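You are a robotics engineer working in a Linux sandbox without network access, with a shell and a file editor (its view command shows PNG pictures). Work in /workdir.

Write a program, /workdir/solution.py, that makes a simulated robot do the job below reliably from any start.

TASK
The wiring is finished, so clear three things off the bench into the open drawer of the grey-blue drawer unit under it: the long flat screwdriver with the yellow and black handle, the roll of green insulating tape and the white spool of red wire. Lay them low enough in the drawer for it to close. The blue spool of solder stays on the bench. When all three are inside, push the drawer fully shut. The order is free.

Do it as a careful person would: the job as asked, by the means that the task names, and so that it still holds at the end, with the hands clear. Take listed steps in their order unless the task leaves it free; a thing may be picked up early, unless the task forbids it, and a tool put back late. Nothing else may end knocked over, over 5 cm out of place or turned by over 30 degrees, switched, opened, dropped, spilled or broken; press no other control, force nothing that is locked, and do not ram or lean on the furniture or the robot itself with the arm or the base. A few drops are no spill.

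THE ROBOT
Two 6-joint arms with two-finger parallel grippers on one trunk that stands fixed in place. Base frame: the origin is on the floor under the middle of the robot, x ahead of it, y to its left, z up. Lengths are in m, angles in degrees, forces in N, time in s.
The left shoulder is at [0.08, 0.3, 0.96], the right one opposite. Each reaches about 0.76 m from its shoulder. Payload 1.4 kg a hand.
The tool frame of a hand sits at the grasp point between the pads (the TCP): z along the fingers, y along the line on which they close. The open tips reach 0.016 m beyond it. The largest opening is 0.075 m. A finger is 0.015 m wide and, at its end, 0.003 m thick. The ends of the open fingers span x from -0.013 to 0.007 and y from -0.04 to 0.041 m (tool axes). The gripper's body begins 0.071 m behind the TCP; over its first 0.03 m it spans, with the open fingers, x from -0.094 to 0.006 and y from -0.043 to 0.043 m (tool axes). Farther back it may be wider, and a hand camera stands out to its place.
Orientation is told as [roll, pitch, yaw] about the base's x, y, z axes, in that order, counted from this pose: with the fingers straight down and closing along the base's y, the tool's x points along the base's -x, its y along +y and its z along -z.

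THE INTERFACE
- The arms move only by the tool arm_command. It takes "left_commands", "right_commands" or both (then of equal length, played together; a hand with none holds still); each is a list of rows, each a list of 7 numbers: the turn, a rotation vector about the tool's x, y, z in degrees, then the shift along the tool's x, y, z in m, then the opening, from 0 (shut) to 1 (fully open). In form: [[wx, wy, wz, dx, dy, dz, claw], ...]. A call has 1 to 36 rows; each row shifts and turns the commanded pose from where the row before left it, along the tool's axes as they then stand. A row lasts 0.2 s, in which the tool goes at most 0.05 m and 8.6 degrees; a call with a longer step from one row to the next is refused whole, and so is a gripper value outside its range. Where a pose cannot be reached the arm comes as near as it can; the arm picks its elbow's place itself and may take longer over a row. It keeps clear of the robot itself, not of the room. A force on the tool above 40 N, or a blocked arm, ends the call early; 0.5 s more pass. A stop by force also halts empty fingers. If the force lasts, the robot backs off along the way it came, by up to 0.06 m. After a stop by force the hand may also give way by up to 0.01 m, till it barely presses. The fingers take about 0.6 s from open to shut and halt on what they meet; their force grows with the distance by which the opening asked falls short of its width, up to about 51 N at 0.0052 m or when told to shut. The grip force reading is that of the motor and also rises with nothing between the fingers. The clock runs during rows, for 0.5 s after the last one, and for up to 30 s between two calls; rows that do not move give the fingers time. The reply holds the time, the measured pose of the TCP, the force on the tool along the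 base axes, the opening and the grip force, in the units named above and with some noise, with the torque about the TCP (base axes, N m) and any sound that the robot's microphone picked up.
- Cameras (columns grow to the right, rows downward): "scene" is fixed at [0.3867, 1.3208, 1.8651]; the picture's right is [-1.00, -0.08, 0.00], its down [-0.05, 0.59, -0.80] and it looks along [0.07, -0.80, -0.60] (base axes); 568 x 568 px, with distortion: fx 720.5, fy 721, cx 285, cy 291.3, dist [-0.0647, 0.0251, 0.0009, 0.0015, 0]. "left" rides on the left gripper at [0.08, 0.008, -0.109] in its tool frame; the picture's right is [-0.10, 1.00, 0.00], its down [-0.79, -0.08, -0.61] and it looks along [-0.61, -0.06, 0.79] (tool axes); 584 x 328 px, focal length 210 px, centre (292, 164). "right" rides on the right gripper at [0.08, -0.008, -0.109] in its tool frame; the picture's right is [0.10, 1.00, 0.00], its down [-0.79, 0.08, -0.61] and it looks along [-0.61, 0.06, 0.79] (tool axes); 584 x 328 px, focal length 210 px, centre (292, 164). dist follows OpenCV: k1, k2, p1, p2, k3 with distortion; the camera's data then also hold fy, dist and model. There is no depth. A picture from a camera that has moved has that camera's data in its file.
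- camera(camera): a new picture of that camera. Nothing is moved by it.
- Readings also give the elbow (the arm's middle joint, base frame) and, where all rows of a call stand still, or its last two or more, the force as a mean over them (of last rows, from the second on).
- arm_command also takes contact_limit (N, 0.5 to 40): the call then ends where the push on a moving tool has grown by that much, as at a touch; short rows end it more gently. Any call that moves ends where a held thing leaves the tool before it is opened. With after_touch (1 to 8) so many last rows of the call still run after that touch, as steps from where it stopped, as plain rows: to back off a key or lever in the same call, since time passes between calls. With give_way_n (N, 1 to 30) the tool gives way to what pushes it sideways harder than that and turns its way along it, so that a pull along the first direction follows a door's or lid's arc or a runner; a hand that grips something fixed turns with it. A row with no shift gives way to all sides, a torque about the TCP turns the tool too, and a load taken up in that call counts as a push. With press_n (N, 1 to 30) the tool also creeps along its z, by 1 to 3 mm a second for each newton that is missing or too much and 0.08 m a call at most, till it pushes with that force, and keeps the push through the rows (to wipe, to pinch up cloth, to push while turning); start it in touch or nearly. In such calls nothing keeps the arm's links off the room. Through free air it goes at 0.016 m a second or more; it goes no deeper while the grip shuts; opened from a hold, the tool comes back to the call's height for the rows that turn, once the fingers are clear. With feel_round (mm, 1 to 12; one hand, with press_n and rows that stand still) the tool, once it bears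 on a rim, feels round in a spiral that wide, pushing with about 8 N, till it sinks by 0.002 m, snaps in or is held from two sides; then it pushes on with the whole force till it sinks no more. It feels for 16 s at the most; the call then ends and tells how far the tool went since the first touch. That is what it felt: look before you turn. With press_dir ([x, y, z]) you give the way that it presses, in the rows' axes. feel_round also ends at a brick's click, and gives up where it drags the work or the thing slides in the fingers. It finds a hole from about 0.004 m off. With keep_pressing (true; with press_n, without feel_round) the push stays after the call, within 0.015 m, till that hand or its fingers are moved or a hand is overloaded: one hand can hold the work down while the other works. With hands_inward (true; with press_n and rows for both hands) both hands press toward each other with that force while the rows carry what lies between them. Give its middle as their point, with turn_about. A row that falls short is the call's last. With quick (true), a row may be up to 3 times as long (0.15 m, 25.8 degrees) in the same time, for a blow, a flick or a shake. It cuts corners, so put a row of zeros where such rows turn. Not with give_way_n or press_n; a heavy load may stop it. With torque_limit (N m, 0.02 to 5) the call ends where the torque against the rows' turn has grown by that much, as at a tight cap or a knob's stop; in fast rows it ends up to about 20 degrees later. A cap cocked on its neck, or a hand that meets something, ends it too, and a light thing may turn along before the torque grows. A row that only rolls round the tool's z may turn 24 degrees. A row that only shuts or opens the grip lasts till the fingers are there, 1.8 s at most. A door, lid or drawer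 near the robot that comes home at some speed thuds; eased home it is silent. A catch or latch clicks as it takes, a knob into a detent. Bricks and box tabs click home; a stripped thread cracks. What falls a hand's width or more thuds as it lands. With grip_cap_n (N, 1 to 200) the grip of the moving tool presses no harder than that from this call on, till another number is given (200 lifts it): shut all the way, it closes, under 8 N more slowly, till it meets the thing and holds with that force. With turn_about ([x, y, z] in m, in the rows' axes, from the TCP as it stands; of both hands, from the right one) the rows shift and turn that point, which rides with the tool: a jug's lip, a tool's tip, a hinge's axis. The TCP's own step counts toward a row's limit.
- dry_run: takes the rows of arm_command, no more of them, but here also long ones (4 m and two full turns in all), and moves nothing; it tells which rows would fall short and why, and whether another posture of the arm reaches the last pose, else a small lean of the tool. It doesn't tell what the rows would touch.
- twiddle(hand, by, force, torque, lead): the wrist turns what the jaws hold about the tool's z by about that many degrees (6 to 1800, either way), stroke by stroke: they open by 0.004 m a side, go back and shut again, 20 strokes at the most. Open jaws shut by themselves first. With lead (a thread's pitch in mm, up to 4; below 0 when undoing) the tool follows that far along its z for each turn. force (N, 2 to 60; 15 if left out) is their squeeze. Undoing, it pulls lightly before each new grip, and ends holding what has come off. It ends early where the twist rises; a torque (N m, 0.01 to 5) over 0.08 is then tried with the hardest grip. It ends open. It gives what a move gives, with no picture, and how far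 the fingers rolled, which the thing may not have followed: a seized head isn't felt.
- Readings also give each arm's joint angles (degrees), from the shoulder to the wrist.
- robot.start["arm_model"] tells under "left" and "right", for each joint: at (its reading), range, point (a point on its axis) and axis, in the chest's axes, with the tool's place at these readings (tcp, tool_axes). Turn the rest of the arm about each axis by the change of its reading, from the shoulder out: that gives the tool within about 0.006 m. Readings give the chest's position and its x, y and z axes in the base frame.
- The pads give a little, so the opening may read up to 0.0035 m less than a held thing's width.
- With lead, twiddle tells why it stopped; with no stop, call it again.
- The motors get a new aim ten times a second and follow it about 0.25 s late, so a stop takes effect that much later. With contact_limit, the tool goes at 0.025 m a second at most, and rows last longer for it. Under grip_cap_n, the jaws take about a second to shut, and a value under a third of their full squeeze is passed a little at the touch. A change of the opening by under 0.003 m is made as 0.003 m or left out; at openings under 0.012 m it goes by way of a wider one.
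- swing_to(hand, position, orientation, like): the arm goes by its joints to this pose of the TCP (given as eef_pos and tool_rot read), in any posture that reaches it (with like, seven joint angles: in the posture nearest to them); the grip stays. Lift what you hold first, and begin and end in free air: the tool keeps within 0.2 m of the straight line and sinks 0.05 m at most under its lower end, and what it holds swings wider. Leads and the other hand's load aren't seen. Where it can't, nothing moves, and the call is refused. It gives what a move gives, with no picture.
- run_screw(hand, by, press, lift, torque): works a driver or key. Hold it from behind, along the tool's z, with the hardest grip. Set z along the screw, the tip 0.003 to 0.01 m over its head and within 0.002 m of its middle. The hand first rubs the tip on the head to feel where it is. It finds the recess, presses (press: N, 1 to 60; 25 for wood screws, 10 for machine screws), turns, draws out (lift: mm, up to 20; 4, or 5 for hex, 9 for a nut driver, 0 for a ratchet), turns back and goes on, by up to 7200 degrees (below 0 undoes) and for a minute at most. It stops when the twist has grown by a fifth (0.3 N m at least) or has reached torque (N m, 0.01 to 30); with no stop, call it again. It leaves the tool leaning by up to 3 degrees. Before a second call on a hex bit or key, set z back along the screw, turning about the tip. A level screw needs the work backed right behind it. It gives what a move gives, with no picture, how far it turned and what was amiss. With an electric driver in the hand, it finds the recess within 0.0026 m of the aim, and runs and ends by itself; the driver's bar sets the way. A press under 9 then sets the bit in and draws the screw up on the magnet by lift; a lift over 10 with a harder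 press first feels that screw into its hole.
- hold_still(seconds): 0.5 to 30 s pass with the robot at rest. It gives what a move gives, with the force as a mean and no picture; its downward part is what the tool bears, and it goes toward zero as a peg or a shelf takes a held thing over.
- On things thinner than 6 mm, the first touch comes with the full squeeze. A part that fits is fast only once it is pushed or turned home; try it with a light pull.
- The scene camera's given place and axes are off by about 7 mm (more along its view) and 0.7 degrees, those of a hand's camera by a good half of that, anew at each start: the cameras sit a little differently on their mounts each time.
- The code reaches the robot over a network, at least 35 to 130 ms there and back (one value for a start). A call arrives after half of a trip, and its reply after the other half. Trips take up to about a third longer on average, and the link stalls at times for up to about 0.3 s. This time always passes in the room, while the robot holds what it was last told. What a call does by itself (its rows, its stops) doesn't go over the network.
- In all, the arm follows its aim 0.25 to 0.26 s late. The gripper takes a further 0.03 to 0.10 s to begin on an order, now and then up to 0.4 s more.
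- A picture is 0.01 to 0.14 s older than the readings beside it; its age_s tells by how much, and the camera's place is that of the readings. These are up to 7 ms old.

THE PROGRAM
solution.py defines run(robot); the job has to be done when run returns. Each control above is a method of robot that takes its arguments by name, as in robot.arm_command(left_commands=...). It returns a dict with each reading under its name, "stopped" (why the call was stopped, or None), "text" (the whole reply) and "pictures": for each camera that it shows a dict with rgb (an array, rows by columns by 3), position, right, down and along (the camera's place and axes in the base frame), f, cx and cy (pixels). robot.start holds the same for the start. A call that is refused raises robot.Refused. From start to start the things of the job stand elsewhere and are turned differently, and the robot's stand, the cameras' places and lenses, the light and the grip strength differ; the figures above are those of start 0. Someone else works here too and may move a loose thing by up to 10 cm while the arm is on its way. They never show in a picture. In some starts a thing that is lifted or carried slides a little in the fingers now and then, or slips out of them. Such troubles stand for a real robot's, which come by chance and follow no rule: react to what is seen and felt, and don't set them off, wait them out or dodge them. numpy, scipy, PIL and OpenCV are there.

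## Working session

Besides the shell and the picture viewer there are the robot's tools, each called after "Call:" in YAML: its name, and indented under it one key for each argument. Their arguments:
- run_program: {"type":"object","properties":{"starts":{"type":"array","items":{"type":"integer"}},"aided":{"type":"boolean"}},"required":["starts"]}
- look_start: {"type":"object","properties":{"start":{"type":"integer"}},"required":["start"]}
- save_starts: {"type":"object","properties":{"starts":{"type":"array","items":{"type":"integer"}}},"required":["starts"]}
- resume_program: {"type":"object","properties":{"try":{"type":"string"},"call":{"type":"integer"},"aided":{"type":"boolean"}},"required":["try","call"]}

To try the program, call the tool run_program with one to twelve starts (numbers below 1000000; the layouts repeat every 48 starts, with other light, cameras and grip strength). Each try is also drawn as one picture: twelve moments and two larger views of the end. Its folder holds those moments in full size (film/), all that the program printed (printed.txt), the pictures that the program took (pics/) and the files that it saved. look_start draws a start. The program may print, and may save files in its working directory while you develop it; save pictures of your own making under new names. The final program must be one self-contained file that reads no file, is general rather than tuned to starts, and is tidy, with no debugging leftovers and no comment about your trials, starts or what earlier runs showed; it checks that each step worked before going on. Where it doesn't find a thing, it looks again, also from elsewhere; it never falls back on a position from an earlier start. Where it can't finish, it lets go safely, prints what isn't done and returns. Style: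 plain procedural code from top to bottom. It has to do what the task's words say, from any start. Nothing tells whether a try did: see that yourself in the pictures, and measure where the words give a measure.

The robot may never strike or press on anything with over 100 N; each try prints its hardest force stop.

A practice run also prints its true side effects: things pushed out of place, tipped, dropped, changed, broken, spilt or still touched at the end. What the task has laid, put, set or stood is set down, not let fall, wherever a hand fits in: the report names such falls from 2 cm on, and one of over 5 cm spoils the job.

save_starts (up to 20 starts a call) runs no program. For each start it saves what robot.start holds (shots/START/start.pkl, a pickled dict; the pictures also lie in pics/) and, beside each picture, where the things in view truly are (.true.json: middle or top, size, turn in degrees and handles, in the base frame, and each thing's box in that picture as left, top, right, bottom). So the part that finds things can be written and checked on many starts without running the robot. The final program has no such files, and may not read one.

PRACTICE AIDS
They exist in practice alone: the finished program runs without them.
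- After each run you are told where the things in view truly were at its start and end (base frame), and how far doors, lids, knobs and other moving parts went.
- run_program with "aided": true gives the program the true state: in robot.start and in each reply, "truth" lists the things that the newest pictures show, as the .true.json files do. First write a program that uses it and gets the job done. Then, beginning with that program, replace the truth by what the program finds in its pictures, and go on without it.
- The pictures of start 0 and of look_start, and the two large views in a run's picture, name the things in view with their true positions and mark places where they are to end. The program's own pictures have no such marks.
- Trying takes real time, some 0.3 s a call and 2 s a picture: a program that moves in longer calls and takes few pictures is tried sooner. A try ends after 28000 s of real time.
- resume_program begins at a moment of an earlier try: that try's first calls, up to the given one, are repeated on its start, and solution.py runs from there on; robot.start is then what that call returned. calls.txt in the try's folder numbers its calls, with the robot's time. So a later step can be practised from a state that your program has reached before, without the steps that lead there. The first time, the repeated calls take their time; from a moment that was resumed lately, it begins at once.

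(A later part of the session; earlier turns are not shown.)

```bash
cd /workdir && wc -l main.py && sed -n 1,330p main.py
```

```text
1183 main.py
"""Clears the screwdriver, the tape and the spool of wire into the open drawer and pushes the drawer shut.

The furniture and the things are found by fitting their outlines to the pictures. Each move is picked from a grid of
candidates by its clearance and the arm's reach, and is corrected by the hand's camera on the way.

A pose of a hand is (x, y, z, heading, bank, tilt); tilt leans the fingers toward the heading, bank to the side.
A state of a thing is (x, y, z of its support, yaw, and the camera's own error in tip about x and y).
Lengths are in m and angles in degrees.
"""
import itertools
from collections import Counter

import cv2
import numpy as np
from scipy.spatial.transform import Rotation as Rot

UP = np.array([0, 0, 1.])
UPWARD = np.array([0, 0, 1, 0, 0, 0])

# The robot. Boxes are (low corner, high corner).
SIDE = {'left': 1, 'right': -1}
UPPER_ARM, FOREARM, WRIST_LINK, HAND_LENGTH, HAND_OFFSET = .264, .2523, .0738, .1665, .0435
FINGERS_DOWN = np.diag([-1., 1, -1])
FULL_OPENING = .075
CAMERA = np.array([.08, 0, -.109])
FINGER_SECTIONS = [(.016, -.006, .0007, .0027), (-.012, -.029, .0013, .0085),
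                   (-.045, -.07, .002, .027), (-.066, -.09, .002, .028)]
TRUNK = [((-.075, -.44, .78), (.174, .44, .85)), ((-.09, -.09, 0), (.09, .09, .8))]

# The furniture, in the bench's frame: the origin lies on the ground under the open drawer's handle, x points inward.
BENCH_Z, FLOOR_Z, TRAVEL = .85, .503, .25
UNIT_BELOW = ((.290, -.211, .05), (.75, .211, .575))
UNIT_ABOVE = ((.288, -.211, .575), (.75, .211, .695))
DRAWER_FLOOR = ((.070, -.1655, .495), (.476, .1655, FLOOR_Z))
DRAWER_WALLS = [((.057, -.178, .495), (.476, -.1655, .546)), ((.057, .1655, .495), (.476, .178, .546)),
                ((.057, -.178, .495), (.070, .178, .546))]
DRAWER_FRONT = ((.0405, -.206, .469), (.057, .206, .572))
HANDLE = ((-.006, -.085, .513), (.041, .085, .527))
HANDLE_ABOVE = ((.244, -.085, .619), (.29, .085, .633))
BENCH_TOP = ((.245, -.331, .829), (.92, 1.20, BENCH_Z))
BACK_OF_BENCH = ((.56, -.331, BENCH_Z), (.92, 1.20, .90))
FURNITURE = [(UNIT_BELOW, 'blue'), *((box, 'pale') for box in [DRAWER_FLOOR] + DRAWER_WALLS),
             (DRAWER_FRONT, 'blue'), (UNIT_ABOVE, 'blue'), (BENCH_TOP, 'wood')]

# The things, in each form in which they can lie. A screwdriver that has fallen may be propped on the drawer's rim, at
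# about these slopes. A part is a colour and (place along the axis, radius) pairs.
PROPPED = {'screwdriver propped': 12, 'screwdriver propped high': 22}
FLAT, LONG = ['tape', 'spool'], ['screwdriver', *PROPPED]
FORMS = {'tape': ['tape', 'tape on edge'], 'spool': ['spool', 'spool on edge'], 'screwdriver': LONG}
PARTS = {
    'tape': [('green', (0, .031), (.0195, .031)), ('card', (.0195, .0215))],
    'spool': [('white', (0, .0305), (.002, .0305)), ('red', (.002, .024), (.026, .024)),
              ('white', (.026, .0305), (.028, .0305)), ('steel', (.028, .008))],
    **dict.fromkeys(LONG, [('yellow', (-.043, .008), (-.041, .0146), (-.029, .0163)),
                           ('black', (-.029, .0163), (.009, .016), (.035, .0123)),
                           ('yellow', (.035, .0123), (.055, .0136), (.060, .009)),
                           ('steel', (.060, .0032), (.151, .0032)), ('black', (.151, .0035), (.167, .003))]),
    'tape on edge': [('card', (-.0097, .0215)), ('green', (-.0097, .031), (.0097, .031)), ('card', (.0097, .0215))],
    'spool on edge': [('steel', (-.014, .008)), ('white', (-.014, .0305), (-.012, .0305)),
                      ('red', (-.012, .024), (.012, .024)),
                      ('white', (.012, .0305), (.014, .0305)), ('steel', (.014, .008))]}
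HEIGHT = {'tape': .019, 'spool': .028, 'screwdriver': .031}
WIDTH = {'tape': .062, 'spool': .061, 'tape on edge': .019, 'spool on edge': .028}
COLOURS = dict(ground=(95, 95, 92), wood=(225, 190, 158), blue=(68, 82, 100), pale=(155, 155, 158),
               green=(60, 140, 65), card=(205, 180, 145), red=(90, 28, 28), white=(210, 210, 210),
               yellow=(232, 202, 75), black=(58, 58, 60), steel=(125, 120, 120))
HUE_AND_SATURATION = {'tape': (105, 150, .35), 'spool': (-14, 11, .42), 'screwdriver': (42, 68, .38)}

# How they are handled. A grip's hold tells how far along the thing it is taken, and how high.
BY_HANDLE = dict(hold=(.012, .019), width=.032, opening=.056)
BY_COLLAR = dict(hold=(.042, .018), width=.026, opening=.044)
BY_NECK = dict(hold=(.09, .011), width=.0064, opening=.03)
BY_SHAFT = [dict(hold=(along, .011), width=.0064, opening=.044) for along in (.09, .11, .13)]
GRIP_N = {'tape': 25, 'spool': 25, 'screwdriver': 35}
CORNERS = {'tape': (.15, .104, FLOOR_Z), 'spool': (.15, -.104, FLOOR_Z)}
PRESS_SPOTS = {'tape': [(.027, 0), (.036, 0), (0, .026), (0, -.026)],
               'spool': [(.032, 0), (.004, 0), (-.01, 0), (-.021, 0)],
               'screwdriver': [(.018, .015), (.008, .015), (.008, .04)]}
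SEARCH_SPOTS = [(.4, .06, BENCH_Z), (.4, .34, BENCH_Z), (.4, -.2, BENCH_Z), (.18, -.08, FLOOR_Z), (.18, .08, FLOOR_Z)]
BOWS = [-.6, -.45, -.32, -.22, -.14, -.07, 0, .07, .14, .22, .32, .45]
CARRY_Z, HOVER, GOOD_GRASP, FAIR_GRASP = .925, .08, .008, -.008
ROUNDS, RETRIES, RETAKES = 50, 6, 6


# Geometry

def wrap(angle):
    return (angle + 180) % 360 - 180


def turn(yaw):
    return Rot.from_rotvec(np.outer(yaw, UP), degrees=True).as_matrix().reshape(np.shape(yaw) + (3, 3))


def grid(*values):
    """All combinations of the values, one in each row."""
    return np.stack(np.meshgrid(*values, indexing='ij'), -1).reshape(-1, len(values)).astype(float)


def line(a, b, count):
    return np.linspace(a, b, count, axis=-2)


def axes(pose):
    """The tool's axes, as columns, at each pose."""
    angles = (pose[..., 3:] * [1, 1, -1]).reshape(-1, 3)
    return Rot.from_euler('ZXY', angles, degrees=True).as_matrix().reshape(pose.shape[:-1] + (3, 3)) @ FINGERS_DOWN


def raised(pose, height):
    return pose + height * UPWARD


def backed(pose, distance):
    """The pose, drawn back along the fingers."""
    return np.concatenate([pose[..., :3] - distance * axes(pose)[..., 2], pose[..., 3:]], -1)


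def hovering(grasp):
    return raised(backed(grasp, HOVER), .02)


def aloft(pose):
    """The pose, raised above the bench if it is lower."""
    return raised(pose, np.maximum(CARRY_Z - pose[..., 2:3], 0))


def level_step(yaw, distance):
    """The change of pose that goes so far in a level direction."""
    return np.r_[distance * turn(yaw)[:, 0], 0, 0, 0]


def shoulder(hand):
    """The point about which an arm swings."""
    return np.array([.06, .3 * SIDE[hand], .96])


def bearing(hand, spot):
    """Direction and distance of a spot from a shoulder, seen from above."""
    x, y = np.moveaxis(spot[..., :2] - shoulder(hand)[:2], -1, 0)
    return np.degrees(np.arctan2(y, x)), np.hypot(x, y)


def to_room(bench, points):
    return bench[:3] + points @ turn(bench[3]).T


def to_bench(bench, points):
    return (points - bench[:3]) @ turn(bench[3])


def box_points(low, high):
    """Points along the edges of a box."""
    corners = np.array(list(itertools.product(*zip(low, high))))
    return np.vstack([np.linspace(a, b, 40) for a, b in itertools.combinations(corners, 2) if (a != b).sum() == 1])


def rings(*profile):
    """Points on circles round the z axis, one for each (z, radius)."""
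    a = np.linspace(0, 2 * np.pi, 48, endpoint=False)
    return np.vstack([np.c_[r * np.cos(a), r * np.sin(a), z + 0 * a] for z, r in profile])


def propped(name, points):
    """Points of a thing that lies level, tipped up about the screwdriver's butt by the slope of this form."""
    butt = np.array([-.032, 0, .016])
    return (points - butt) @ Rot.from_euler('y', PROPPED.get(name, 0), degrees=True).as_matrix() + butt


def lying(name, points):
    """Points round the z axis, laid as the thing lies on its support. Unless it is flat, its axis goes along x."""
    if name in FLAT:
        return points
    dip, height = (1.5, .0165) if name in LONG else (0, .031)
    return propped(name, points[:, [2, 0, 1]] @ Rot.from_euler('y', -dip, degrees=True).as_matrix() + height * UP)


def thing(name):
    """The thing of which this name is a form."""
    return name.split()[0]


def stored(state):
    return state[2] < (BENCH_Z + FLOOR_Z) / 2


def shifted(name, a, b):
    """How far apart two states of a thing are, its turn counted in where it matters."""
    return np.linalg.norm((a - b)[:2]) + (0 if name in FLAT else .001 * abs(wrap(a[3] - b[3])))


# Seeing

def tones(rgb):
    """Lightness (played down), red against green and green against blue, all on a log scale."""
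    return np.log(np.asarray(rgb, np.float32) + 25) @ np.float32([[.1, 1, 0], [.1, -1, 1], [.1, 0, -1]])


def prepare(picture, pivot=None):
    """A brightened, undistorted view. The camera's error is taken as a tip about the pivot, or else about itself."""
    rgb = cv2.convertScaleAbs(picture['rgb'], alpha=np.clip(190 / (np.percentile(picture['rgb'], 97) + 1), 1, 3))
    f, centre = np.array([picture['f'], picture.get('fy', picture['f'])]), np.array([picture['cx'], picture['cy']])
    if 'dist' in picture:
        matrix = np.array([[f[0], 0, centre[0]], [0, f[1], centre[1]], [0, 0, 1]])
        rgb = cv2.undistort(rgb, matrix, np.array(picture['dist']))
    position = np.array(picture['position'])
    return dict(rgb=rgb, tones=cv2.GaussianBlur(tones(rgb), (0, 0), .7), hidden=np.zeros(rgb.shape[:2], np.uint8),
                f=f, centre=centre, axes=np.array([picture['right'], picture['down'], picture['along']]),
                position=position, fixed=pivot is None, pivot=position if pivot is None else pivot)


def project(view, points):
    """Pixels and depths of points."""
    local = (points - view['position']) @ view['axes'].T
    return view['centre'] + view['f'] * local[..., :2] / np.maximum(local[..., 2:], 1e-3), local[..., 2]


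def on_plane(view, pixels, z):
    """The points at this height that show at these pixels."""
    ray = np.insert((pixels - view['centre']) / view['f'], 2, 1, 1) @ view['axes']
    return view['position'] + ray * (z - view['position'][2]) / np.minimum(ray[:, 2:], -1e-3)


def sample(image, pixels):
    pixels = np.float32(pixels)
    return cv2.remap(image, pixels[..., 0], pixels[..., 1], cv2.INTER_LINEAR, borderMode=cv2.BORDER_REPLICATE)


def shown(view, points, state):
    """Pixels and depths of a model's points when it is in this state."""
    tip = Rot.from_rotvec([state[4], state[5], 0], degrees=True).as_matrix()
    return project(view, (points @ turn(state[3]).T + state[:3] - view['pivot']) @ tip + view['pivot'])


def outline(view, parts, state, ground):
    """Visible points on the outlines of convex parts (the farthest first), their normals and the change of tone."""
    height, width = view['hidden'].shape
    labels, pieces = np.zeros((height, width), np.uint8), [np.zeros((0, 8))]
    for label, (points, _) in enumerate(parts, 1):
        pixels, depth = shown(view, points, state)
        points, pixels, depth = points[depth > .04], pixels[depth > .04], depth[depth > .04]
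        if len(points) < 3:
            continue
        hull = cv2.convexHull(np.float32(pixels), returnPoints=False)[:, 0]
        cv2.fillConvexPoly(labels, np.int32(pixels[hull] * 8), label, shift=3)
        following = np.roll(hull, -1)
        side = pixels[following] - pixels[hull]
        length = np.linalg.norm(side, axis=1) + 1e-9
        marks = np.arange(.5, length.sum() - .5, np.clip(length.sum() / 60, 2, 8))
        spot = np.interp(marks, np.r_[0, length.cumsum()], np.arange(len(hull) + 1))
        k, share = spot.astype(int), spot[:, None] % 1
        near, far = (1 - share) / depth[hull[k], None], share / depth[following[k], None]
        pieces.append(np.c_[(points[hull[k]] * near + points[following[k]] * far) / (near + far),
                            pixels[hull[k]] + share * side[k],
                            side[k, ::-1] * [1, -1] / length[k, None], label + 0 * k])
    rows = np.vstack(pieces)
    rows = rows[((rows[:, 3:5] > 3) & (rows[:, 3:5] < [width - 4, height - 4])).all(1)]
    points, pixels, normals, label = rows[:, :3], rows[:, 3:5], rows[:, 5:7], rows[:, 7]
    inner, outer = (tuple(np.int32(pixels + way * normals + .5).T[::-1]) for way in (-1, 2))
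    palette = tones([COLOURS[ground]] + [COLOURS[colour] for _, colour in parts])
    change = palette[labels[inner]] - palette[labels[outer]]
    keep = (labels[inner] == label) & (labels[outer] < label) & change.any(1) & (view['hidden'][outer] == 0)
    return points[keep], normals[keep], change[keep]


def edges(view, pixels, normals, change, span):
    """How far along each normal the expected change of tone lies, and how clear it is (0 to 1)."""
    steps = np.arange(-span - 1, span + 1.1, .5)
    probes = pixels[:, None] + steps[:, None] * normals[:, None]
    profile = np.einsum('nkc,nc->nk', sample(view['tones'], probes), change / (change ** 2).sum(1, keepdims=True))
    fall = np.maximum(profile[:, :-4] - profile[:, 4:], 0) * (sample(view['hidden'], probes[:, 2:-2]) == 0)
    steps = steps[2:-2]
    best = (fall * np.exp(-.5 * (steps / span) ** 2)).argmax(1)
    weight = fall ** 4 * (abs(steps - steps[best, None]) <= 1) + 1e-12 * (steps == 0)
    return (weight * steps).sum(1) / weight.sum(1), np.minimum(fall[np.arange(len(best)), best] / .35, 1)


def fit(view, parts, guess, spread, ground, spans):
    """Moves a model onto the picture's edges. Gives its state, the share of outline found and the outline's size."""
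    state, guess, spread = np.array(guess, float), np.array(guess, float), np.array(spread)
    for span in spans:
        points, normals, change = outline(view, parts, state, ground)
        if len(points) < 12:
            return state, 0, 0
        pixels = shown(view, points, state)[0]
        shift, clear = edges(view, pixels, normals, change, span)
        for _ in range(4):
            now = shown(view, points, state)[0]
            miss = ((now - pixels) * normals).sum(1) - shift
            slope = np.stack([((shown(view, points, state + step)[0] - now) * normals).sum(1) * 100
                              for step in np.diag(spread) / 100], 1)
            weight = clear ** 2 / (1 + (miss / (.3 * span)) ** 2) * min(1, 60 / len(points))
            state -= spread * np.linalg.solve(slope.T @ (slope * weight[:, None]) + np.eye(6),
                                              slope.T @ (miss * weight) + (state - guess) / spread)
    return state, np.mean(clear * (abs(miss) < .6 * span)), len(points)


def fingers(width, sections):
    """The corners of both fingers in the tool's frame. A section is (z, x of the back, y of both faces)."""
    return [np.array([[x, side * (width / 2 + y), z] for z, back, *ys in sections for x in (back, .007) for y in ys])
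            for side in (1, -1)]


def mount_error(picture, pose, width):
    """How far a hand's camera is off its given place (tool axes), judged by the fingertips, and how sure that is."""
    tips = [(points @ axes(pose).T, 'black') for points in fingers(width, FINGER_SECTIONS[:2])]
    spread = [.003, .003, .003, .001, .001, .001]
    state, found, _ = fit(prepare(picture), tips, [*pose[:3], 0, 0, 0], spread, 'wood', (12, 8, 5, 3, 2))
    return (state - pose)[:3] @ axes(pose), found * (1 if width > .05 else .9)


def hand_view(picture, pose, width, mount):
    """The view from a hand's camera, with its place corrected and the gripper masked out."""
    view = prepare(picture, pose[:3])
    view['position'] = view['position'] - axes(pose) @ mount
    for points in fingers(width, FINGER_SECTIONS) + [box_points((-.094, -.045, -.085), (.007, .045, -.064))]:
        pixels = project(view, points @ axes(pose).T + pose[:3])[0]
        cv2.fillConvexPoly(view['hidden'], cv2.convexHull(np.int32(pixels)), 1)
    view['hidden'] = cv2.dilate(view['hidden'], np.ones((7, 7)))
    return view


def rough_furniture(views):
    """The furniture's likeliest state in each of 14 lanes, from pairs of a bright point and a darker one beside it."""
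    pairs = [[(.28, y, BENCH_Z), (.19, y, BENCH_Z)] for y in (-.29, -.22, .25, .35, .45)]
    pairs += [[(x, -.295, BENCH_Z), (x, -.385, BENCH_Z)] for x in (.28, .36, .44, .52)]
    pairs += [[(.28, y, BENCH_Z), (.29, y, .67)] for y in (-.14, 0, .14)]
    pairs += [[(.12, y, .53), (.0, y, .53)] for y in (-.12, .12)]
    pairs += [[(x, .13 * side, .53), (x, .23 * side, .53)] for x in (.11, .18) for side in (1, -1)]
    shifts = grid(np.arange(-.42, .41, .02), np.arange(.05, .55, .02), [0])[:, [1, 0, 2]]
```

```bash
cd /workdir && sed -n 330,760p main.py
```

```text
    shifts = grid(np.arange(-.42, .41, .02), np.arange(.05, .55, .02), [0])[:, [1, 0, 2]]
    yaws = np.arange(-69, 70, 3)
    scores = np.zeros((len(shifts), len(yaws)))
    for view, (k, yaw) in itertools.product(views, enumerate(yaws)):
        pixels, depth = project(view, shifts[:, None] + np.reshape(pairs, (-1, 3)) @ turn(yaw).T)
        inside = (pixels > 0).all(2) & (pixels < view['hidden'].shape[::-1]).all(2)
        seen = inside & (depth > .05) & (sample(view['hidden'], pixels) == 0)
        tone = sample(view['tones'], pixels) @ [3, 1, 1]
        scores[:, k] += ((np.clip(tone[:, ::2] - tone[:, 1::2], -1, .7) - .25) * seen[:, ::2] * seen[:, 1::2]).sum(1)
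    states = np.stack(np.broadcast_arrays(*shifts.T[..., None], yaws, 0, 0), -1).reshape(14, -1, 6)
    return states[np.arange(14), scores.reshape(14, -1).argmax(1)]


def fit_furniture(view, guess):
    parts = [(box_points(*box), colour) for box, colour in FURNITURE]
    spread = [.03, .03, .007, 2, .7, .7] if view['fixed'] else [.03, .03, .008, 4, 3, 3]
    return fit(view, parts, guess, spread, 'ground', (20, 14, 10, 7, 5, 3, 2))


def find_furniture(scene, near, wide):
    """The furniture's state, or None. Its place comes from the hands' near views, its turn from the scene camera."""
    guesses = rough_furniture([scene] + near + wide)
    fits = [max((fit_furniture(view, guess) for guess in guesses), key=lambda f: f[1] * f[2]) for view in near]
    middles = np.array([state[:3] + .15 * turn(state[3])[:, 0] for state, _, _ in fits]) * [1, 1, 0]
    weights = np.array([(found * count) ** 2 * (found > .55) for _, found, count in fits])
    weights *= np.linalg.norm(middles - middles[weights.argmax()], axis=1) < .06
    if not weights.any():
        return None
    middle, yaw = np.average(middles, 0, weights), np.average([state[3] for state, _, _ in fits], 0, weights)
    state, found, _ = fit_furniture(scene, np.r_[middle - .15 * turn(yaw)[:, 0], yaw, 0, 0])
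    if found > .35 and abs(state[3] - yaw) < 8:
        yaw = state[3]
    return np.r_[middle - .15 * turn(yaw)[:, 0], yaw, 0, 0]


def patches(view, name, bench, level):
    """The places on the bench or in the drawer that show the thing's telling colour, the largest first."""
    blurred = np.float32(cv2.GaussianBlur(view['rgb'], (0, 0), .7))
    hue, saturation, value = cv2.split(cv2.cvtColor(blurred, cv2.COLOR_RGB2HSV))
    low, high, least = HUE_AND_SATURATION[thing(name)]
    mask = ((hue - low) % 360 < high - low) & (saturation > least) & (saturation * value > 22)
    _, _, stats, middles = cv2.connectedComponentsWithStats(np.uint8(mask))
    order = [k for k in np.argsort(-stats[:, 4]) if k > 0 and stats[k, 4] >= 3]
    spots = on_plane(view, middles[order], level + (.014 if name in FORMS else .04))
    large = stats[order, 4] * (project(view, spots)[1] / view['f'][0]) ** 2 > 2e-5
    near, far = ((.17, -.40), (.64, .56)) if level == BENCH_Z else ((0, -.23), (.4, .23))
    local = to_bench(bench, spots)[:, :2]
    return spots[large & (local > near).all(1) & (local < far).all(1)][:6]


def guesses_at(view, name, spot, before):
    """The ways (x, y, yaw) in which a thing may lie if its telling colour shows at a spot."""
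    if name in FLAT:
        away = (spot - view['position'])[:2]
        return [np.r_[spot[:2] + away / np.linalg.norm(away) * (.018 if name == 'spool' else 0), 0]]
    if name not in LONG:
        return [np.r_[spot[:2], yaw] for yaw in range(0, 180, 20)]
    yaws = np.arange(0, 360, 6)
    to_butt = turn(yaws)[:, None, :, 0] - np.radians(PROPPED.get(name, 0)) * UP
    spokes = project(view, spot + to_butt * np.linspace(.025, .06, 8)[:, None])[0]
    darkest = yaws[(sample(view['tones'], spokes)[..., 0] + sample(view['hidden'], spokes)).sum(1).argmin()]
    ways = [(darkest, -.038), (darkest - 180, .047)] + ([] if before is None else [(before[3], .047)])
    return [np.r_[spot[:2] - along * turn(yaw)[:2, 0], yaw] for yaw, along in ways]


def locate(view, name, bench, level, before=None):
    """The state of a thing that lies on the bench or in the drawer (as level says), and how well it matches."""
    guesses = [] if before is None else [before[[0, 1, 3]]]
    guesses += [guess for spot in patches(view, name, bench, level) for guess in guesses_at(view, name, spot, before)]
    parts = [(lying(name, rings(*profile)), colour) for colour, *profile in PARTS[name]]
    spread = [.03, .03, .004 if name in LONG else .007, 15, 3, 3]
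    if view['fixed']:
        spread = [.03, .03, .001, 15, .01, .01]
    best = None, 0
    for x, y, yaw in guesses:
        to_camera = view['position'] - [x, y, level]
        order = 1 if name in FLAT or to_camera @ turn(yaw)[:, 0] >= 0 else -1
        scale = view['f'][0] / np.linalg.norm(to_camera)
        spans = np.geomspace(np.clip(.012 * scale, 4, 14), np.clip(.0022 * scale, 2, 4), 6).round()
        ground = 'wood' if level == BENCH_Z else 'pale'
        state, found, count = fit(view, parts[::order], [x, y, level, yaw, 0, 0], spread, ground, spans)
        found *= min(count / 50, 1)
        if before is not None and name not in FLAT and abs(wrap(state[3] - before[3])) > 135:
            if name in LONG:
                found *= .75
            else:
                state[3] = wrap(state[3] + 180)
        if found > best[1]:
            best = state, found
    return best


# Clearance. Moving bodies are sets of balls (x, y, z, radius), standing ones are upright blocks.

def arm(hand, pose, straightest=34):
    """Room left in the joints at each pose (degrees, below 0 when out of reach) and balls round wrist and forearm."""
    x, y, z = np.moveaxis(axes(pose), -1, 0)
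    hub = pose[..., :3] - HAND_LENGTH * z - HAND_OFFSET * x
    span = hub - shoulder(hand)
    out = span * [1, 1, 0] / np.linalg.norm(span[..., :2], axis=-1, keepdims=True)
    pitch = np.arctan2((z * out).sum(-1), -z[..., 2])[..., None]
    motor = out * np.cos(pitch) + UP * np.sin(pitch)
    wrist = hub - WRIST_LINK * (out * np.sin(pitch) - UP * np.cos(pitch))
    r, h = ((wrist - shoulder(hand)) * out).sum(-1) - .02, wrist[..., 2] - shoulder(hand)[2]
    bend = np.arccos(np.clip((r * r + h * h - UPPER_ARM ** 2 - FOREARM ** 2) / (2 * UPPER_ARM * FOREARM), -1, 1))
    lean = np.arctan2(r, h) - np.arctan2(FOREARM * np.sin(bend), UPPER_ARM + FOREARM * np.cos(bend))
    elbow = shoulder(hand) + .02 * out + UPPER_ARM * (np.sin(lean)[..., None] * out + np.cos(lean)[..., None] * UP)
    roll = np.arctan2((y * motor).sum(-1), -(x * motor).sum(-1))
    swing = np.arctan2(out[..., 1], out[..., 0])
    bend, lean, pitch, roll, swing = np.degrees([bend, lean, pitch[..., 0], roll, swing])
    room = np.min([bend - straightest, 145 - bend, 110 - lean, 110 - abs(roll), 110 - abs(swing),
                   82 - abs(166.25 - pitch - lean - bend)], axis=0)
    middles = [hub + .072 * motor, hub + .03 * motor, (hub + wrist) / 2, *np.linspace(wrist, elbow, 6)]
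    balls = np.insert(np.stack(middles, -2), 3, .042, axis=-1)
    balls[..., 0, 3] = .05  # The wrist's motor juts out, and its end is flat.
    return room, balls


def gripper(width):
    """Balls in the tool's frame that cover the fingers, the gripper's body and its camera."""
    chains = [np.linspace((-.0435, 0, -.105, .032), (-.0435, 0, -.17, .032), 3),
              np.linspace((0, 0, -.145, .009), (.06, 0, -.125, .009), 3), [(.087, 0, -.118, .024)]]
    for side in (1, -1):
        tip, root, body = side * (width / 2 + .002), side * (width / 2 + .023), side * .028
        chains += [np.linspace((.004, tip, .013, .003), (.002, root, -.06, .006), 5),
                   np.linspace((-.005, tip, .013, .003), (-.085, root, -.06, .006), 5),
                   np.linspace((-.02, root, -.06, .006), (-.06, root, -.06, .006), 2),
                   np.linspace((-.012, body, -.085, .018), (-.078, body, -.085, .018), 3)]
    return np.vstack(chains)


def carried(pose, balls):
    """Balls that are given in the tool's frame, at each pose."""
    spots = pose[..., None, :3] + balls[..., :3] @ np.swapaxes(axes(pose), -1, -2)
    return np.concatenate([spots, np.broadcast_to(balls[..., 3:], spots.shape[:-1] + (1,))], -1)


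def moved(balls, shifts):
    """The balls after each of these shifts."""
    return balls + np.insert(shifts[..., None, :3], 3, 0, -1)


def thing_balls(name, state):
    """Balls that cover a thing in each state. They swell toward the screwdriver's tip, which may droop in the grip."""
    if name in LONG:
        balls = np.vstack([np.linspace((-.028, 0, .016, .016), (.045, 0, .014, .014), 4),
                           np.linspace((.08, 0, .01, .006), (.164, 0, .022, .022), 5)])
        balls[:, :3] = propped(name, balls[:, :3])
    elif name in FLAT:
        balls = np.insert(rings((HEIGHT[name] / 2, .022))[::6], 3, .0095, axis=1)
    else:
        balls = np.insert(lying(name, rings((0, .031 - WIDTH[name] / 2)))[::6], 3, WIDTH[name] / 2, axis=1)
    return carried(state * [1, 1, 1, 1, 0, 0], balls * [-1, 1, -1, 1])


def block(state, box, rounding=0):
    """A box that is given in the frame of a state, as (middle, yaw, half sizes, radius of its upright edges)."""
    middle = np.mean(box, 0)
    return np.r_[state[:3] + turn(state[3]) @ middle, state[3], box[1] - middle - [rounding, rounding, 0], rounding]


def thing_blocks(name, state):
    if name in LONG:
        collar, tip = propped(name, np.array([(.06, .017, .032), (.168, .004, .016)]))
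        return [block(state, ((-.044, -.017, 0), collar), .005), block(state, ((.05, -.004, 0), tip))]
    if name in FLAT:
        return [block(state, ((-.031, -.031, 0), (.031, .031, HEIGHT[name])), .031)]
    return [block(state, ((-WIDTH[name] / 2, -.031, 0), (WIDTH[name] / 2, .031, .062)))]


def obstacles(world, but=None, pushed=0):
    """Blocks that the whole hand keeps clear of (the trunk last), and the two tops that the fingertips may touch."""
    bench = world['bench']
    drawer = bench + level_step(bench[3], pushed)
    blocks = [block(bench, box) for box in (UNIT_BELOW, UNIT_ABOVE, HANDLE_ABOVE, BACK_OF_BENCH)]
    blocks += [block(drawer, box) for box in DRAWER_WALLS + [DRAWER_FRONT, HANDLE]]
    blocks += [part for name, state in world['things'].items() if name != but for part in thing_blocks(name, state)]
    blocks += [block(np.zeros(6), box) for box in TRUNK]
    return blocks, [block(bench, BENCH_TOP), block(drawer, DRAWER_FLOOR)]


def gap(balls, blocks):
    """The least distance from each set of balls to any of the blocks."""
    x, y, z, radius = np.moveaxis(np.float32(balls), -1, 0)
    least = np.full(x.shape, 1, np.float32)
    for cx, cy, cz, yaw, hx, hy, hz, rounding in np.float32(blocks):
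        c, s = np.cos(np.radians(yaw)), np.sin(np.radians(yaw))
        u, v, w = abs((x - cx) * c + (y - cy) * s) - hx, abs((y - cy) * c - (x - cx) * s) - hy, abs(z - cz) - hz
        flat = np.hypot(np.maximum(u, 0), np.maximum(v, 0)) + np.minimum(np.maximum(u, v), 0) - rounding
        distance = np.hypot(np.maximum(flat, 0), np.maximum(w, 0)) + np.minimum(np.maximum(flat, w), 0)
        least = np.minimum(least, distance)
    return (least - radius).min(-1)


def clearance(hand, pose, width, blocks, tops, straightest=34):
    """The least gap between arm and room at each pose (-1 out of reach), less an allowance for the hand's lean."""
    room, links = arm(hand, pose, straightest)
    balls = gripper(width)
    lever = np.linalg.norm(balls[:, :3] * [1, 0, 1], axis=1)
    balls[:, 3] += .06 * np.minimum(lever, .15)
    balls = np.concatenate([carried(pose[room > 0], balls[lever.argsort()]), links[room > 0]], -2)
    result = np.full(room.shape, -1.)
    result[room > 0] = np.minimum(gap(balls, blocks), gap(balls[:, (lever < .05).sum():], tops))
    return result


# Planning

def holding(name, state, angles, grip):
    """Poses at which the fingers, turned by these angles, stand round a thing."""
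    pose = np.concatenate([np.broadcast_to(state[..., :3], angles.shape), angles], -1)
    pose[..., :3] += turn(state[..., 3]) @ propped(name, np.insert(grip['hold'], 1, 0))
    pose[..., :3] -= .006 * np.sin(np.radians(angles[..., 2:])) * turn(angles[..., 0])[..., 0]
    return pose


def grasps(world, hand, name, sense, grip):
    """The best grasp of a thing for each tilt of the fingers, and their scores. sense: the heading from its axis."""
    state, (blocks, tops) = world['things'][name], obstacles(world, name)
    headings = np.arange(-150, 151, 10) if name in FLAT else [wrap(state[3] + sense)]
    banks = np.arange(-40, 41, 5) if name in LONG else [0]
    poses = holding(name, state, grid(headings, banks, np.arange(-10 if stored(state) else 5, 46, 5)), grip)
    clear = clearance(hand, line(backed(poses, HOVER), poses, 3), grip['opening'], blocks, tops).min(1)
    if stored(state):
        ascent = line(hovering(poses), aloft(hovering(poses)), 12)
        clear = np.minimum(clear, clearance(hand, ascent, grip['opening'], blocks, tops).min(1))
        clear = np.minimum(clear, gap(moved(thing_balls(name, state), ascent - poses[:, None]), blocks + tops).min(1))
    heading, bank, tilt = poses[:, 3:].T
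    score = (np.minimum(clear, .015) + .0004 * np.minimum(arm(hand, poses)[0], 15)
             - .00003 * abs(wrap(heading - bearing(hand, state)[0])) - .00001 * bank ** 2
             - .0012 * np.maximum(abs(bank) - 17, 0) - .0003 * np.maximum(abs(tilt - 22) - 10, 0))
    groups = [np.flatnonzero((tilt == value) & (clear > .002)) for value in np.unique(tilt)]
    best = [group[score[group].argmax()] for group in groups if len(group)]
    return poses[best], score[best]


def way_in(bench, place, gate_x):
    """The four poses by which a hand comes from above the bench's edge down to a place in the drawer."""
    way = np.repeat(place[..., None, :], 4, -2)
    way[..., :2, :3] += (gate_x - to_bench(bench, place[..., :3])[..., None, :1]) * turn(bench[3])[:, 0]
    way[..., 2] += [.403, .093, .041, 0]
    return way


def plan_storing(world, hand, name, sense, grip, takes, merits):
    """The best of these grasps with a matching way into the drawer that leaves room for the other things, or None."""
    if not len(takes):
        return None
    bench, (blocks, tops), long = world['bench'], obstacles(world, name), name in LONG
    form = thing(name) if long else name
    inside = [thing(other) for other, state in world['things'].items() if stored(state)]
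    kept = [thing_blocks(other, np.r_[to_room(bench, np.array(spot)), 0])[0]
            for other, spot in CORNERS.items() if other not in inside + [thing(name)]]

    # Score each place (x, y, heading, bank, tilt) with the grasp that lets the thing come down most nearly level.
    options = grid(np.arange(.12, .225, .015), np.arange(-.12, .121, .02), np.arange(-140, 141, 10),
                   np.arange(-30, 31, 10) if long else [-10, 0, 10], np.arange(0, 46, 5))
    misfit = abs(options[:, 4:] - takes[:, 5] + PROPPED.get(name, 0) * np.cos(np.radians(sense)))
    pairing = np.where(misfit > (10 if long else 20), -1, merits - (.0008 if long else .0004) * misfit)
    score = pairing.max(1) - (.00005 if long else .0003) * abs(options[:, 3])
    if not long:
        score -= .15 * np.linalg.norm(options[:, :2] - CORNERS[thing(name)][:2], axis=1)
        score -= .006 * (abs(options[:, 1]) > .11)

    # Keep the best places at which the thing and the hand fit.
    states = np.c_[to_room(bench, np.insert(options[:, :2], 2, FLOOR_Z, 1)), options[:, 2] - sense, 0 * options[:, :2]]
    places = holding(form, states, options[:, 2:], grip)
    fits = np.full(len(options), -1.)
    k = np.flatnonzero((score > -.5) & (arm(hand, places)[0] > 0))
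    fits[k] = gap(thing_balls(form, states[k]), blocks + kept)
    k = k[fits[k] > .004]
    fits[k] = np.minimum(fits[k] + .004, clearance(hand, places[k], grip['opening'], blocks, tops))
    k = k[np.argsort(-(score + np.minimum(fits, .025))[k])[:120]]
    if not len(k):
        return None

    # Add the clearance on the way down to each. Less of it is asked for after each impasse.
    ways = np.stack([way_in(bench, places[k], x) for x in (.09, .12, .15)], 1)
    top, gate, above, _ = np.moveaxis(ways, 2, 0)
    steps = np.concatenate([line(top, gate, 10), line(gate, above, 4)[:, :, 1:]], 2)
    load = moved(thing_balls(form, states[k])[:, None, None], steps - places[k, None, None])
    passing = np.minimum(clearance(hand, steps, grip['opening'], blocks, tops), gap(load, blocks + tops) + .004).min(2)
    clear = np.minimum(fits[k], passing.max(1))
    total = np.where(clear > .004 - .001 * world['impasses'], score[k] + np.minimum(clear, .025), -1)
    n = total.argmax()
    if total[n] == -1:
        return None
    paired = pairing[k[n]].argmax()
    gate = (passing[n] + [0, .003, .001]).argmax()  # Of equal ways, the one well inside the drawer's front is taken.
    return dict(grip, score=total[n], hand=hand, grasp=takes[paired], merit=merits[paired],
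                way=ways[n, gate], form=form, state=states[k[n]])


def best_storing(world, name):
    """The best plan of either hand for storing a thing, or None. A grip on the thin shaft is the last resort."""
    if name in LONG:
        senses, grips = [0, 180], [BY_HANDLE, BY_COLLAR, BY_NECK] if stored(world['things'][name]) else [BY_HANDLE]
    else:
        senses, heights = ([0], [.019]) if name in FLAT else ([90, -90], [.05, .062])
        opening = min(WIDTH[name] + .024, FULL_OPENING)
        grips = [dict(hold=(0, height), width=WIDTH[name], opening=opening) for height in heights]
    plans = [plan_storing(world, *way, *grasps(world, *way)) for way in itertools.product(SIDE, [name], senses, grips)]
    return max(filter(None, plans), default=None,
               key=lambda plan: (plan['width'] > .01, plan['score'] + .003 * (plan['hand'] == world['busy'])))


def plan_pull(world, name):
    """A way to slide a far thing nearer with the shut fingertips, or None. After a miss the next spot is favoured."""
    state, (blocks, tops), best = world['things'][name], obstacles(world, name), None
    for hand in SIDE:
        toward, distance = bearing(hand, state)
        across = turn(state[3] + np.copysign(90, wrap(toward - state[3])))[:, 0]
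        away_and_aside = turn(toward).T[:2] if name in FLAT else [across, turn(state[3])[:, 0]]
        spots = np.roll(PRESS_SPOTS[name], -world['misses'][name], 0) @ away_and_aside
        spot, side, bank, swerve, length = grid(np.arange(len(spots)), [1, -1], np.arange(30, 76, 3),
                                                np.arange(-75, 76, 15), np.arange(.03, .15, .02)).T
        tips = state[:3] + spots[spot.astype(int)] + HEIGHT[name] * UP
        first = backed(np.c_[tips, toward + 90 * side, -side * bank, 0 * bank], .015)
        shift = -length[:, None] * turn(toward + swerve)[:, :, 0]
        last = first + np.c_[shift, 0 * shift]
        clear = np.minimum(clearance(hand, line(first, last, 3), 0, blocks, tops, 12).min(1) + .01,
                           gap(moved(thing_balls(name, state), line(shift / 4, shift, 4)), blocks).min(1))
        far, ends = bearing(hand, state[:3] + shift)[1], to_bench(world['bench'], state[:3] + shift)
        score = (np.minimum(clear, .02) + .001 * np.minimum(arm(hand, first)[0], 8) - .4 * np.maximum(far, .57)
                 - .05 * length - .0002 * bank - .003 * spot - .0001 * abs(swerve)
                 - .00001 * abs(first[:, 3] - world['aim'][hand][3]))
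        score[(clear < .002) | (ends[:, :2] < [.30, -.27]).any(1) | (far > distance - .015) | (distance < .575)] = -1
        if name == 'screwdriver':
            score[-shift @ across < .85 * length] = -1
        k = score.argmax()
        if score[k] > (best['score'] if best else -1):
            best = dict(score=score[k], hand=hand, first=first[k], last=last[k])
    return best


def awkwardness(world, name, states):
    """How hard the screwdriver is to store from each state: by distance, bank of the grasp and room in the drawer."""
    costs = []
    for hand, sense in itertools.product(SIDE, (0, 180)):
        plan = plan_storing(world, hand, name, sense, BY_HANDLE, np.array([[0, 0, 0, 0, 0, 35]]), np.zeros(1))
        angles = grid([sense], np.arange(-30, 31, 5), [15, 25, 35, 40])
        poses = holding(name, states[:, None], angles + states[:, None, 3:] * [1, 0, 0], BY_HANDLE)
        banks = np.where(arm(hand, poses)[0] > 5, abs(angles[:, 1]), 40).min(1)
        costs.append(.0008 * banks + .4 * np.maximum(bearing(hand, states)[1], .57) - (plan['score'] if plan else -.1))
    return np.min(costs, 0)


def plan_draw(world, name, least_merit):
    """A way to draw and turn the far screwdriver, by its handle or its shaft, to where it is easy to take, or None."""
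    bench, state, (blocks, tops), best = world['bench'], world['things'][name], obstacles(world, name), None
    x, y, turned = grid([.32, .35, .38], np.arange(-.2, .5, .04), np.arange(-60, 61, 20)).T
    overhang = np.maximum(-np.cos(np.radians(state[3] + turned - bench[3])), 0)
    ends = np.c_[to_room(bench, np.c_[x + .04 * overhang, y, BENCH_Z + 0 * x]), state[3] + turned, 0 * x, 0 * x]
    length = np.linalg.norm((ends - state)[:, :3], axis=1)
    body = gap(thing_balls(name, line(state, ends, 9)[:, 1:]), blocks).min(1)
    now, then = np.split(awkwardness(world, name, np.vstack([state, ends])), [1])
    k = np.flatnonzero((body > .005) & (now - then > .008) & (length < .25))
    for hand, sense, grip in itertools.product(SIDE, (0, 180), [BY_HANDLE] + BY_SHAFT):
        takes, merits = grasps(world, hand, name, sense, grip)
        if not len(k) or not len(takes) or merits.max() < least_merit:
            continue
        grasp = takes[merits.argmax()]
        lasts = holding(name, ends[k], grasp[3:] + np.outer(turned[k], [1, 0, 0]), grip)
        clear = clearance(hand, raised(line(grasp, lasts, 6), .01), grip['opening'], blocks, tops).min(1) + .01
        score = (merits.max() + np.minimum(np.minimum(clear, body[k]), .02) - then[k]
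                 - .04 * length[k] - .00005 * abs(turned[k]) - .05 * grip['hold'][0])
        score[(clear < .005) | (to_bench(bench, lasts[:, :3])[:, 0] < .275)] = -1
        n = score.argmax()
        if score[n] > (best['score'] if best else -1):
            best = dict(grip, score=score[n], hand=hand, grasp=grasp, last=lasts[n], state=ends[k[n]])
    return best


def plan_nearer(world, name):
    """A way to bring a thing nearer, by the busy hand if it can, or None."""
    if name != 'screwdriver':
        return plan_pull(world, name) if name in FLAT else None
    ways = filter(None, [plan_draw(world, name, FAIR_GRASP), plan_pull(world, name)])
    return max(ways, key=lambda plan: plan['hand'] == world['busy'], default=None)


def next_step(world, names):
    """The thing to go on with and a plan that stores it or brings it nearer (None, None if there is none).

    The screwdriver needs the most room in the drawer, so it goes first. A doubtful grasp is the last resort.
    """
    plans = {name: plan for name in names if (plan := best_storing(world, name))}
    handy = [name for name in plans if plans[name]['merit'] + .002 * world['pulls'][name] > GOOD_GRASP]
    stubborn = {name: 0 if name in handy else world['pulls'][name] // 4 for name in names}
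    for name in sorted(names, key=lambda name: (stubborn[name], name not in LONG, name not in handy)):
        if plan := plans[name] if name in handy else plan_nearer(world, name):
            return name, plan
    if 'screwdriver' in names and (plan := plan_draw(world, 'screwdriver', -1)):
        return 'screwdriver', plan
    return max(plans.items(), key=lambda item: item[1]['score'], default=(None, None))


def plan_push(world, hands):
    """Hand and poses for pushing the drawer's front with the shut fingertips, beside its handle, or None."""
    yaw, best = world['bench'][3], None
    options = grid([-.14, .14], [-120, -105, -90, -75, 75, 90, 105, 120],
                   [-12, -6, 0, 15, 30, 45], [0, 15, 30], [45, 55, 65], [0, 15, 30])
    y, heading, first_bank, first_tilt, last_bank, last_tilt = options.T
    tips = to_room(world['bench'], np.c_[DRAWER_FRONT[0][0] + 0 * y, y, .542 + 0 * y])
    first = backed(np.c_[tips, yaw + heading, -np.sign(heading) * first_bank, first_tilt], .016)
    last = backed(np.c_[tips, yaw + heading, -np.sign(heading) * last_bank, last_tilt], .016) + level_step(yaw, TRAVEL)
    start = first - level_step(yaw, .035)
    for hand in hands:
        clear = clearance(hand, line(aloft(start), start, 9), 0, *obstacles(world)).min(1)
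        for share in np.linspace(0, 1, 5):
            blocks, tops = obstacles(world, pushed=share * TRAVEL)
            here = clearance(hand, first + share * (last - first), 0, blocks[-len(TRUNK):], blocks + tops)
            clear = np.minimum(clear, here + .015 * (1 - share))
        room = arm(hand, line(first, last, 5))[0].min(1)
        pointing = (axes(first) + axes(last))[:, :, 2] @ turn(yaw)[:, 0]
        score = np.minimum(clear, .02) + .0007 * np.minimum(room, 15) + .01 * pointing
        k = score.argmax()
        if clear[k] > 0 and score[k] > (best['score'] if best else -1):
            best = dict(score=score[k], hand=hand, start=start[k], first=first[k], last=last[k])
    return best


def plan_look(world, spot):
    """Hand and pose for a slanting look at a spot on the bench or in the drawer, or None."""
    options = grid(np.arange(-120, 121, 15), [0], [10, 25, 40], [.3, .35, .42, .5])
    poses, distance = np.c_[0 * options[:, :3], options[:, :3]], options[:, 3]
    poses[:, :3] = spot - np.einsum('nij,nj->ni', axes(poses), CAMERA + distance[:, None] * [-.26, 0, .97])
    blocks, tops = obstacles(world)
    clear = [clearance(hand, line(aloft(poses), poses, 5), 0, blocks + tops, tops).min(1) for hand in SIDE]
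    scores = np.minimum(clear, .035) - .03 * distance - .0002 * abs(poses[:, 5] - 25)
    which, k = np.unravel_index(scores.argmax(), scores.shape)
```

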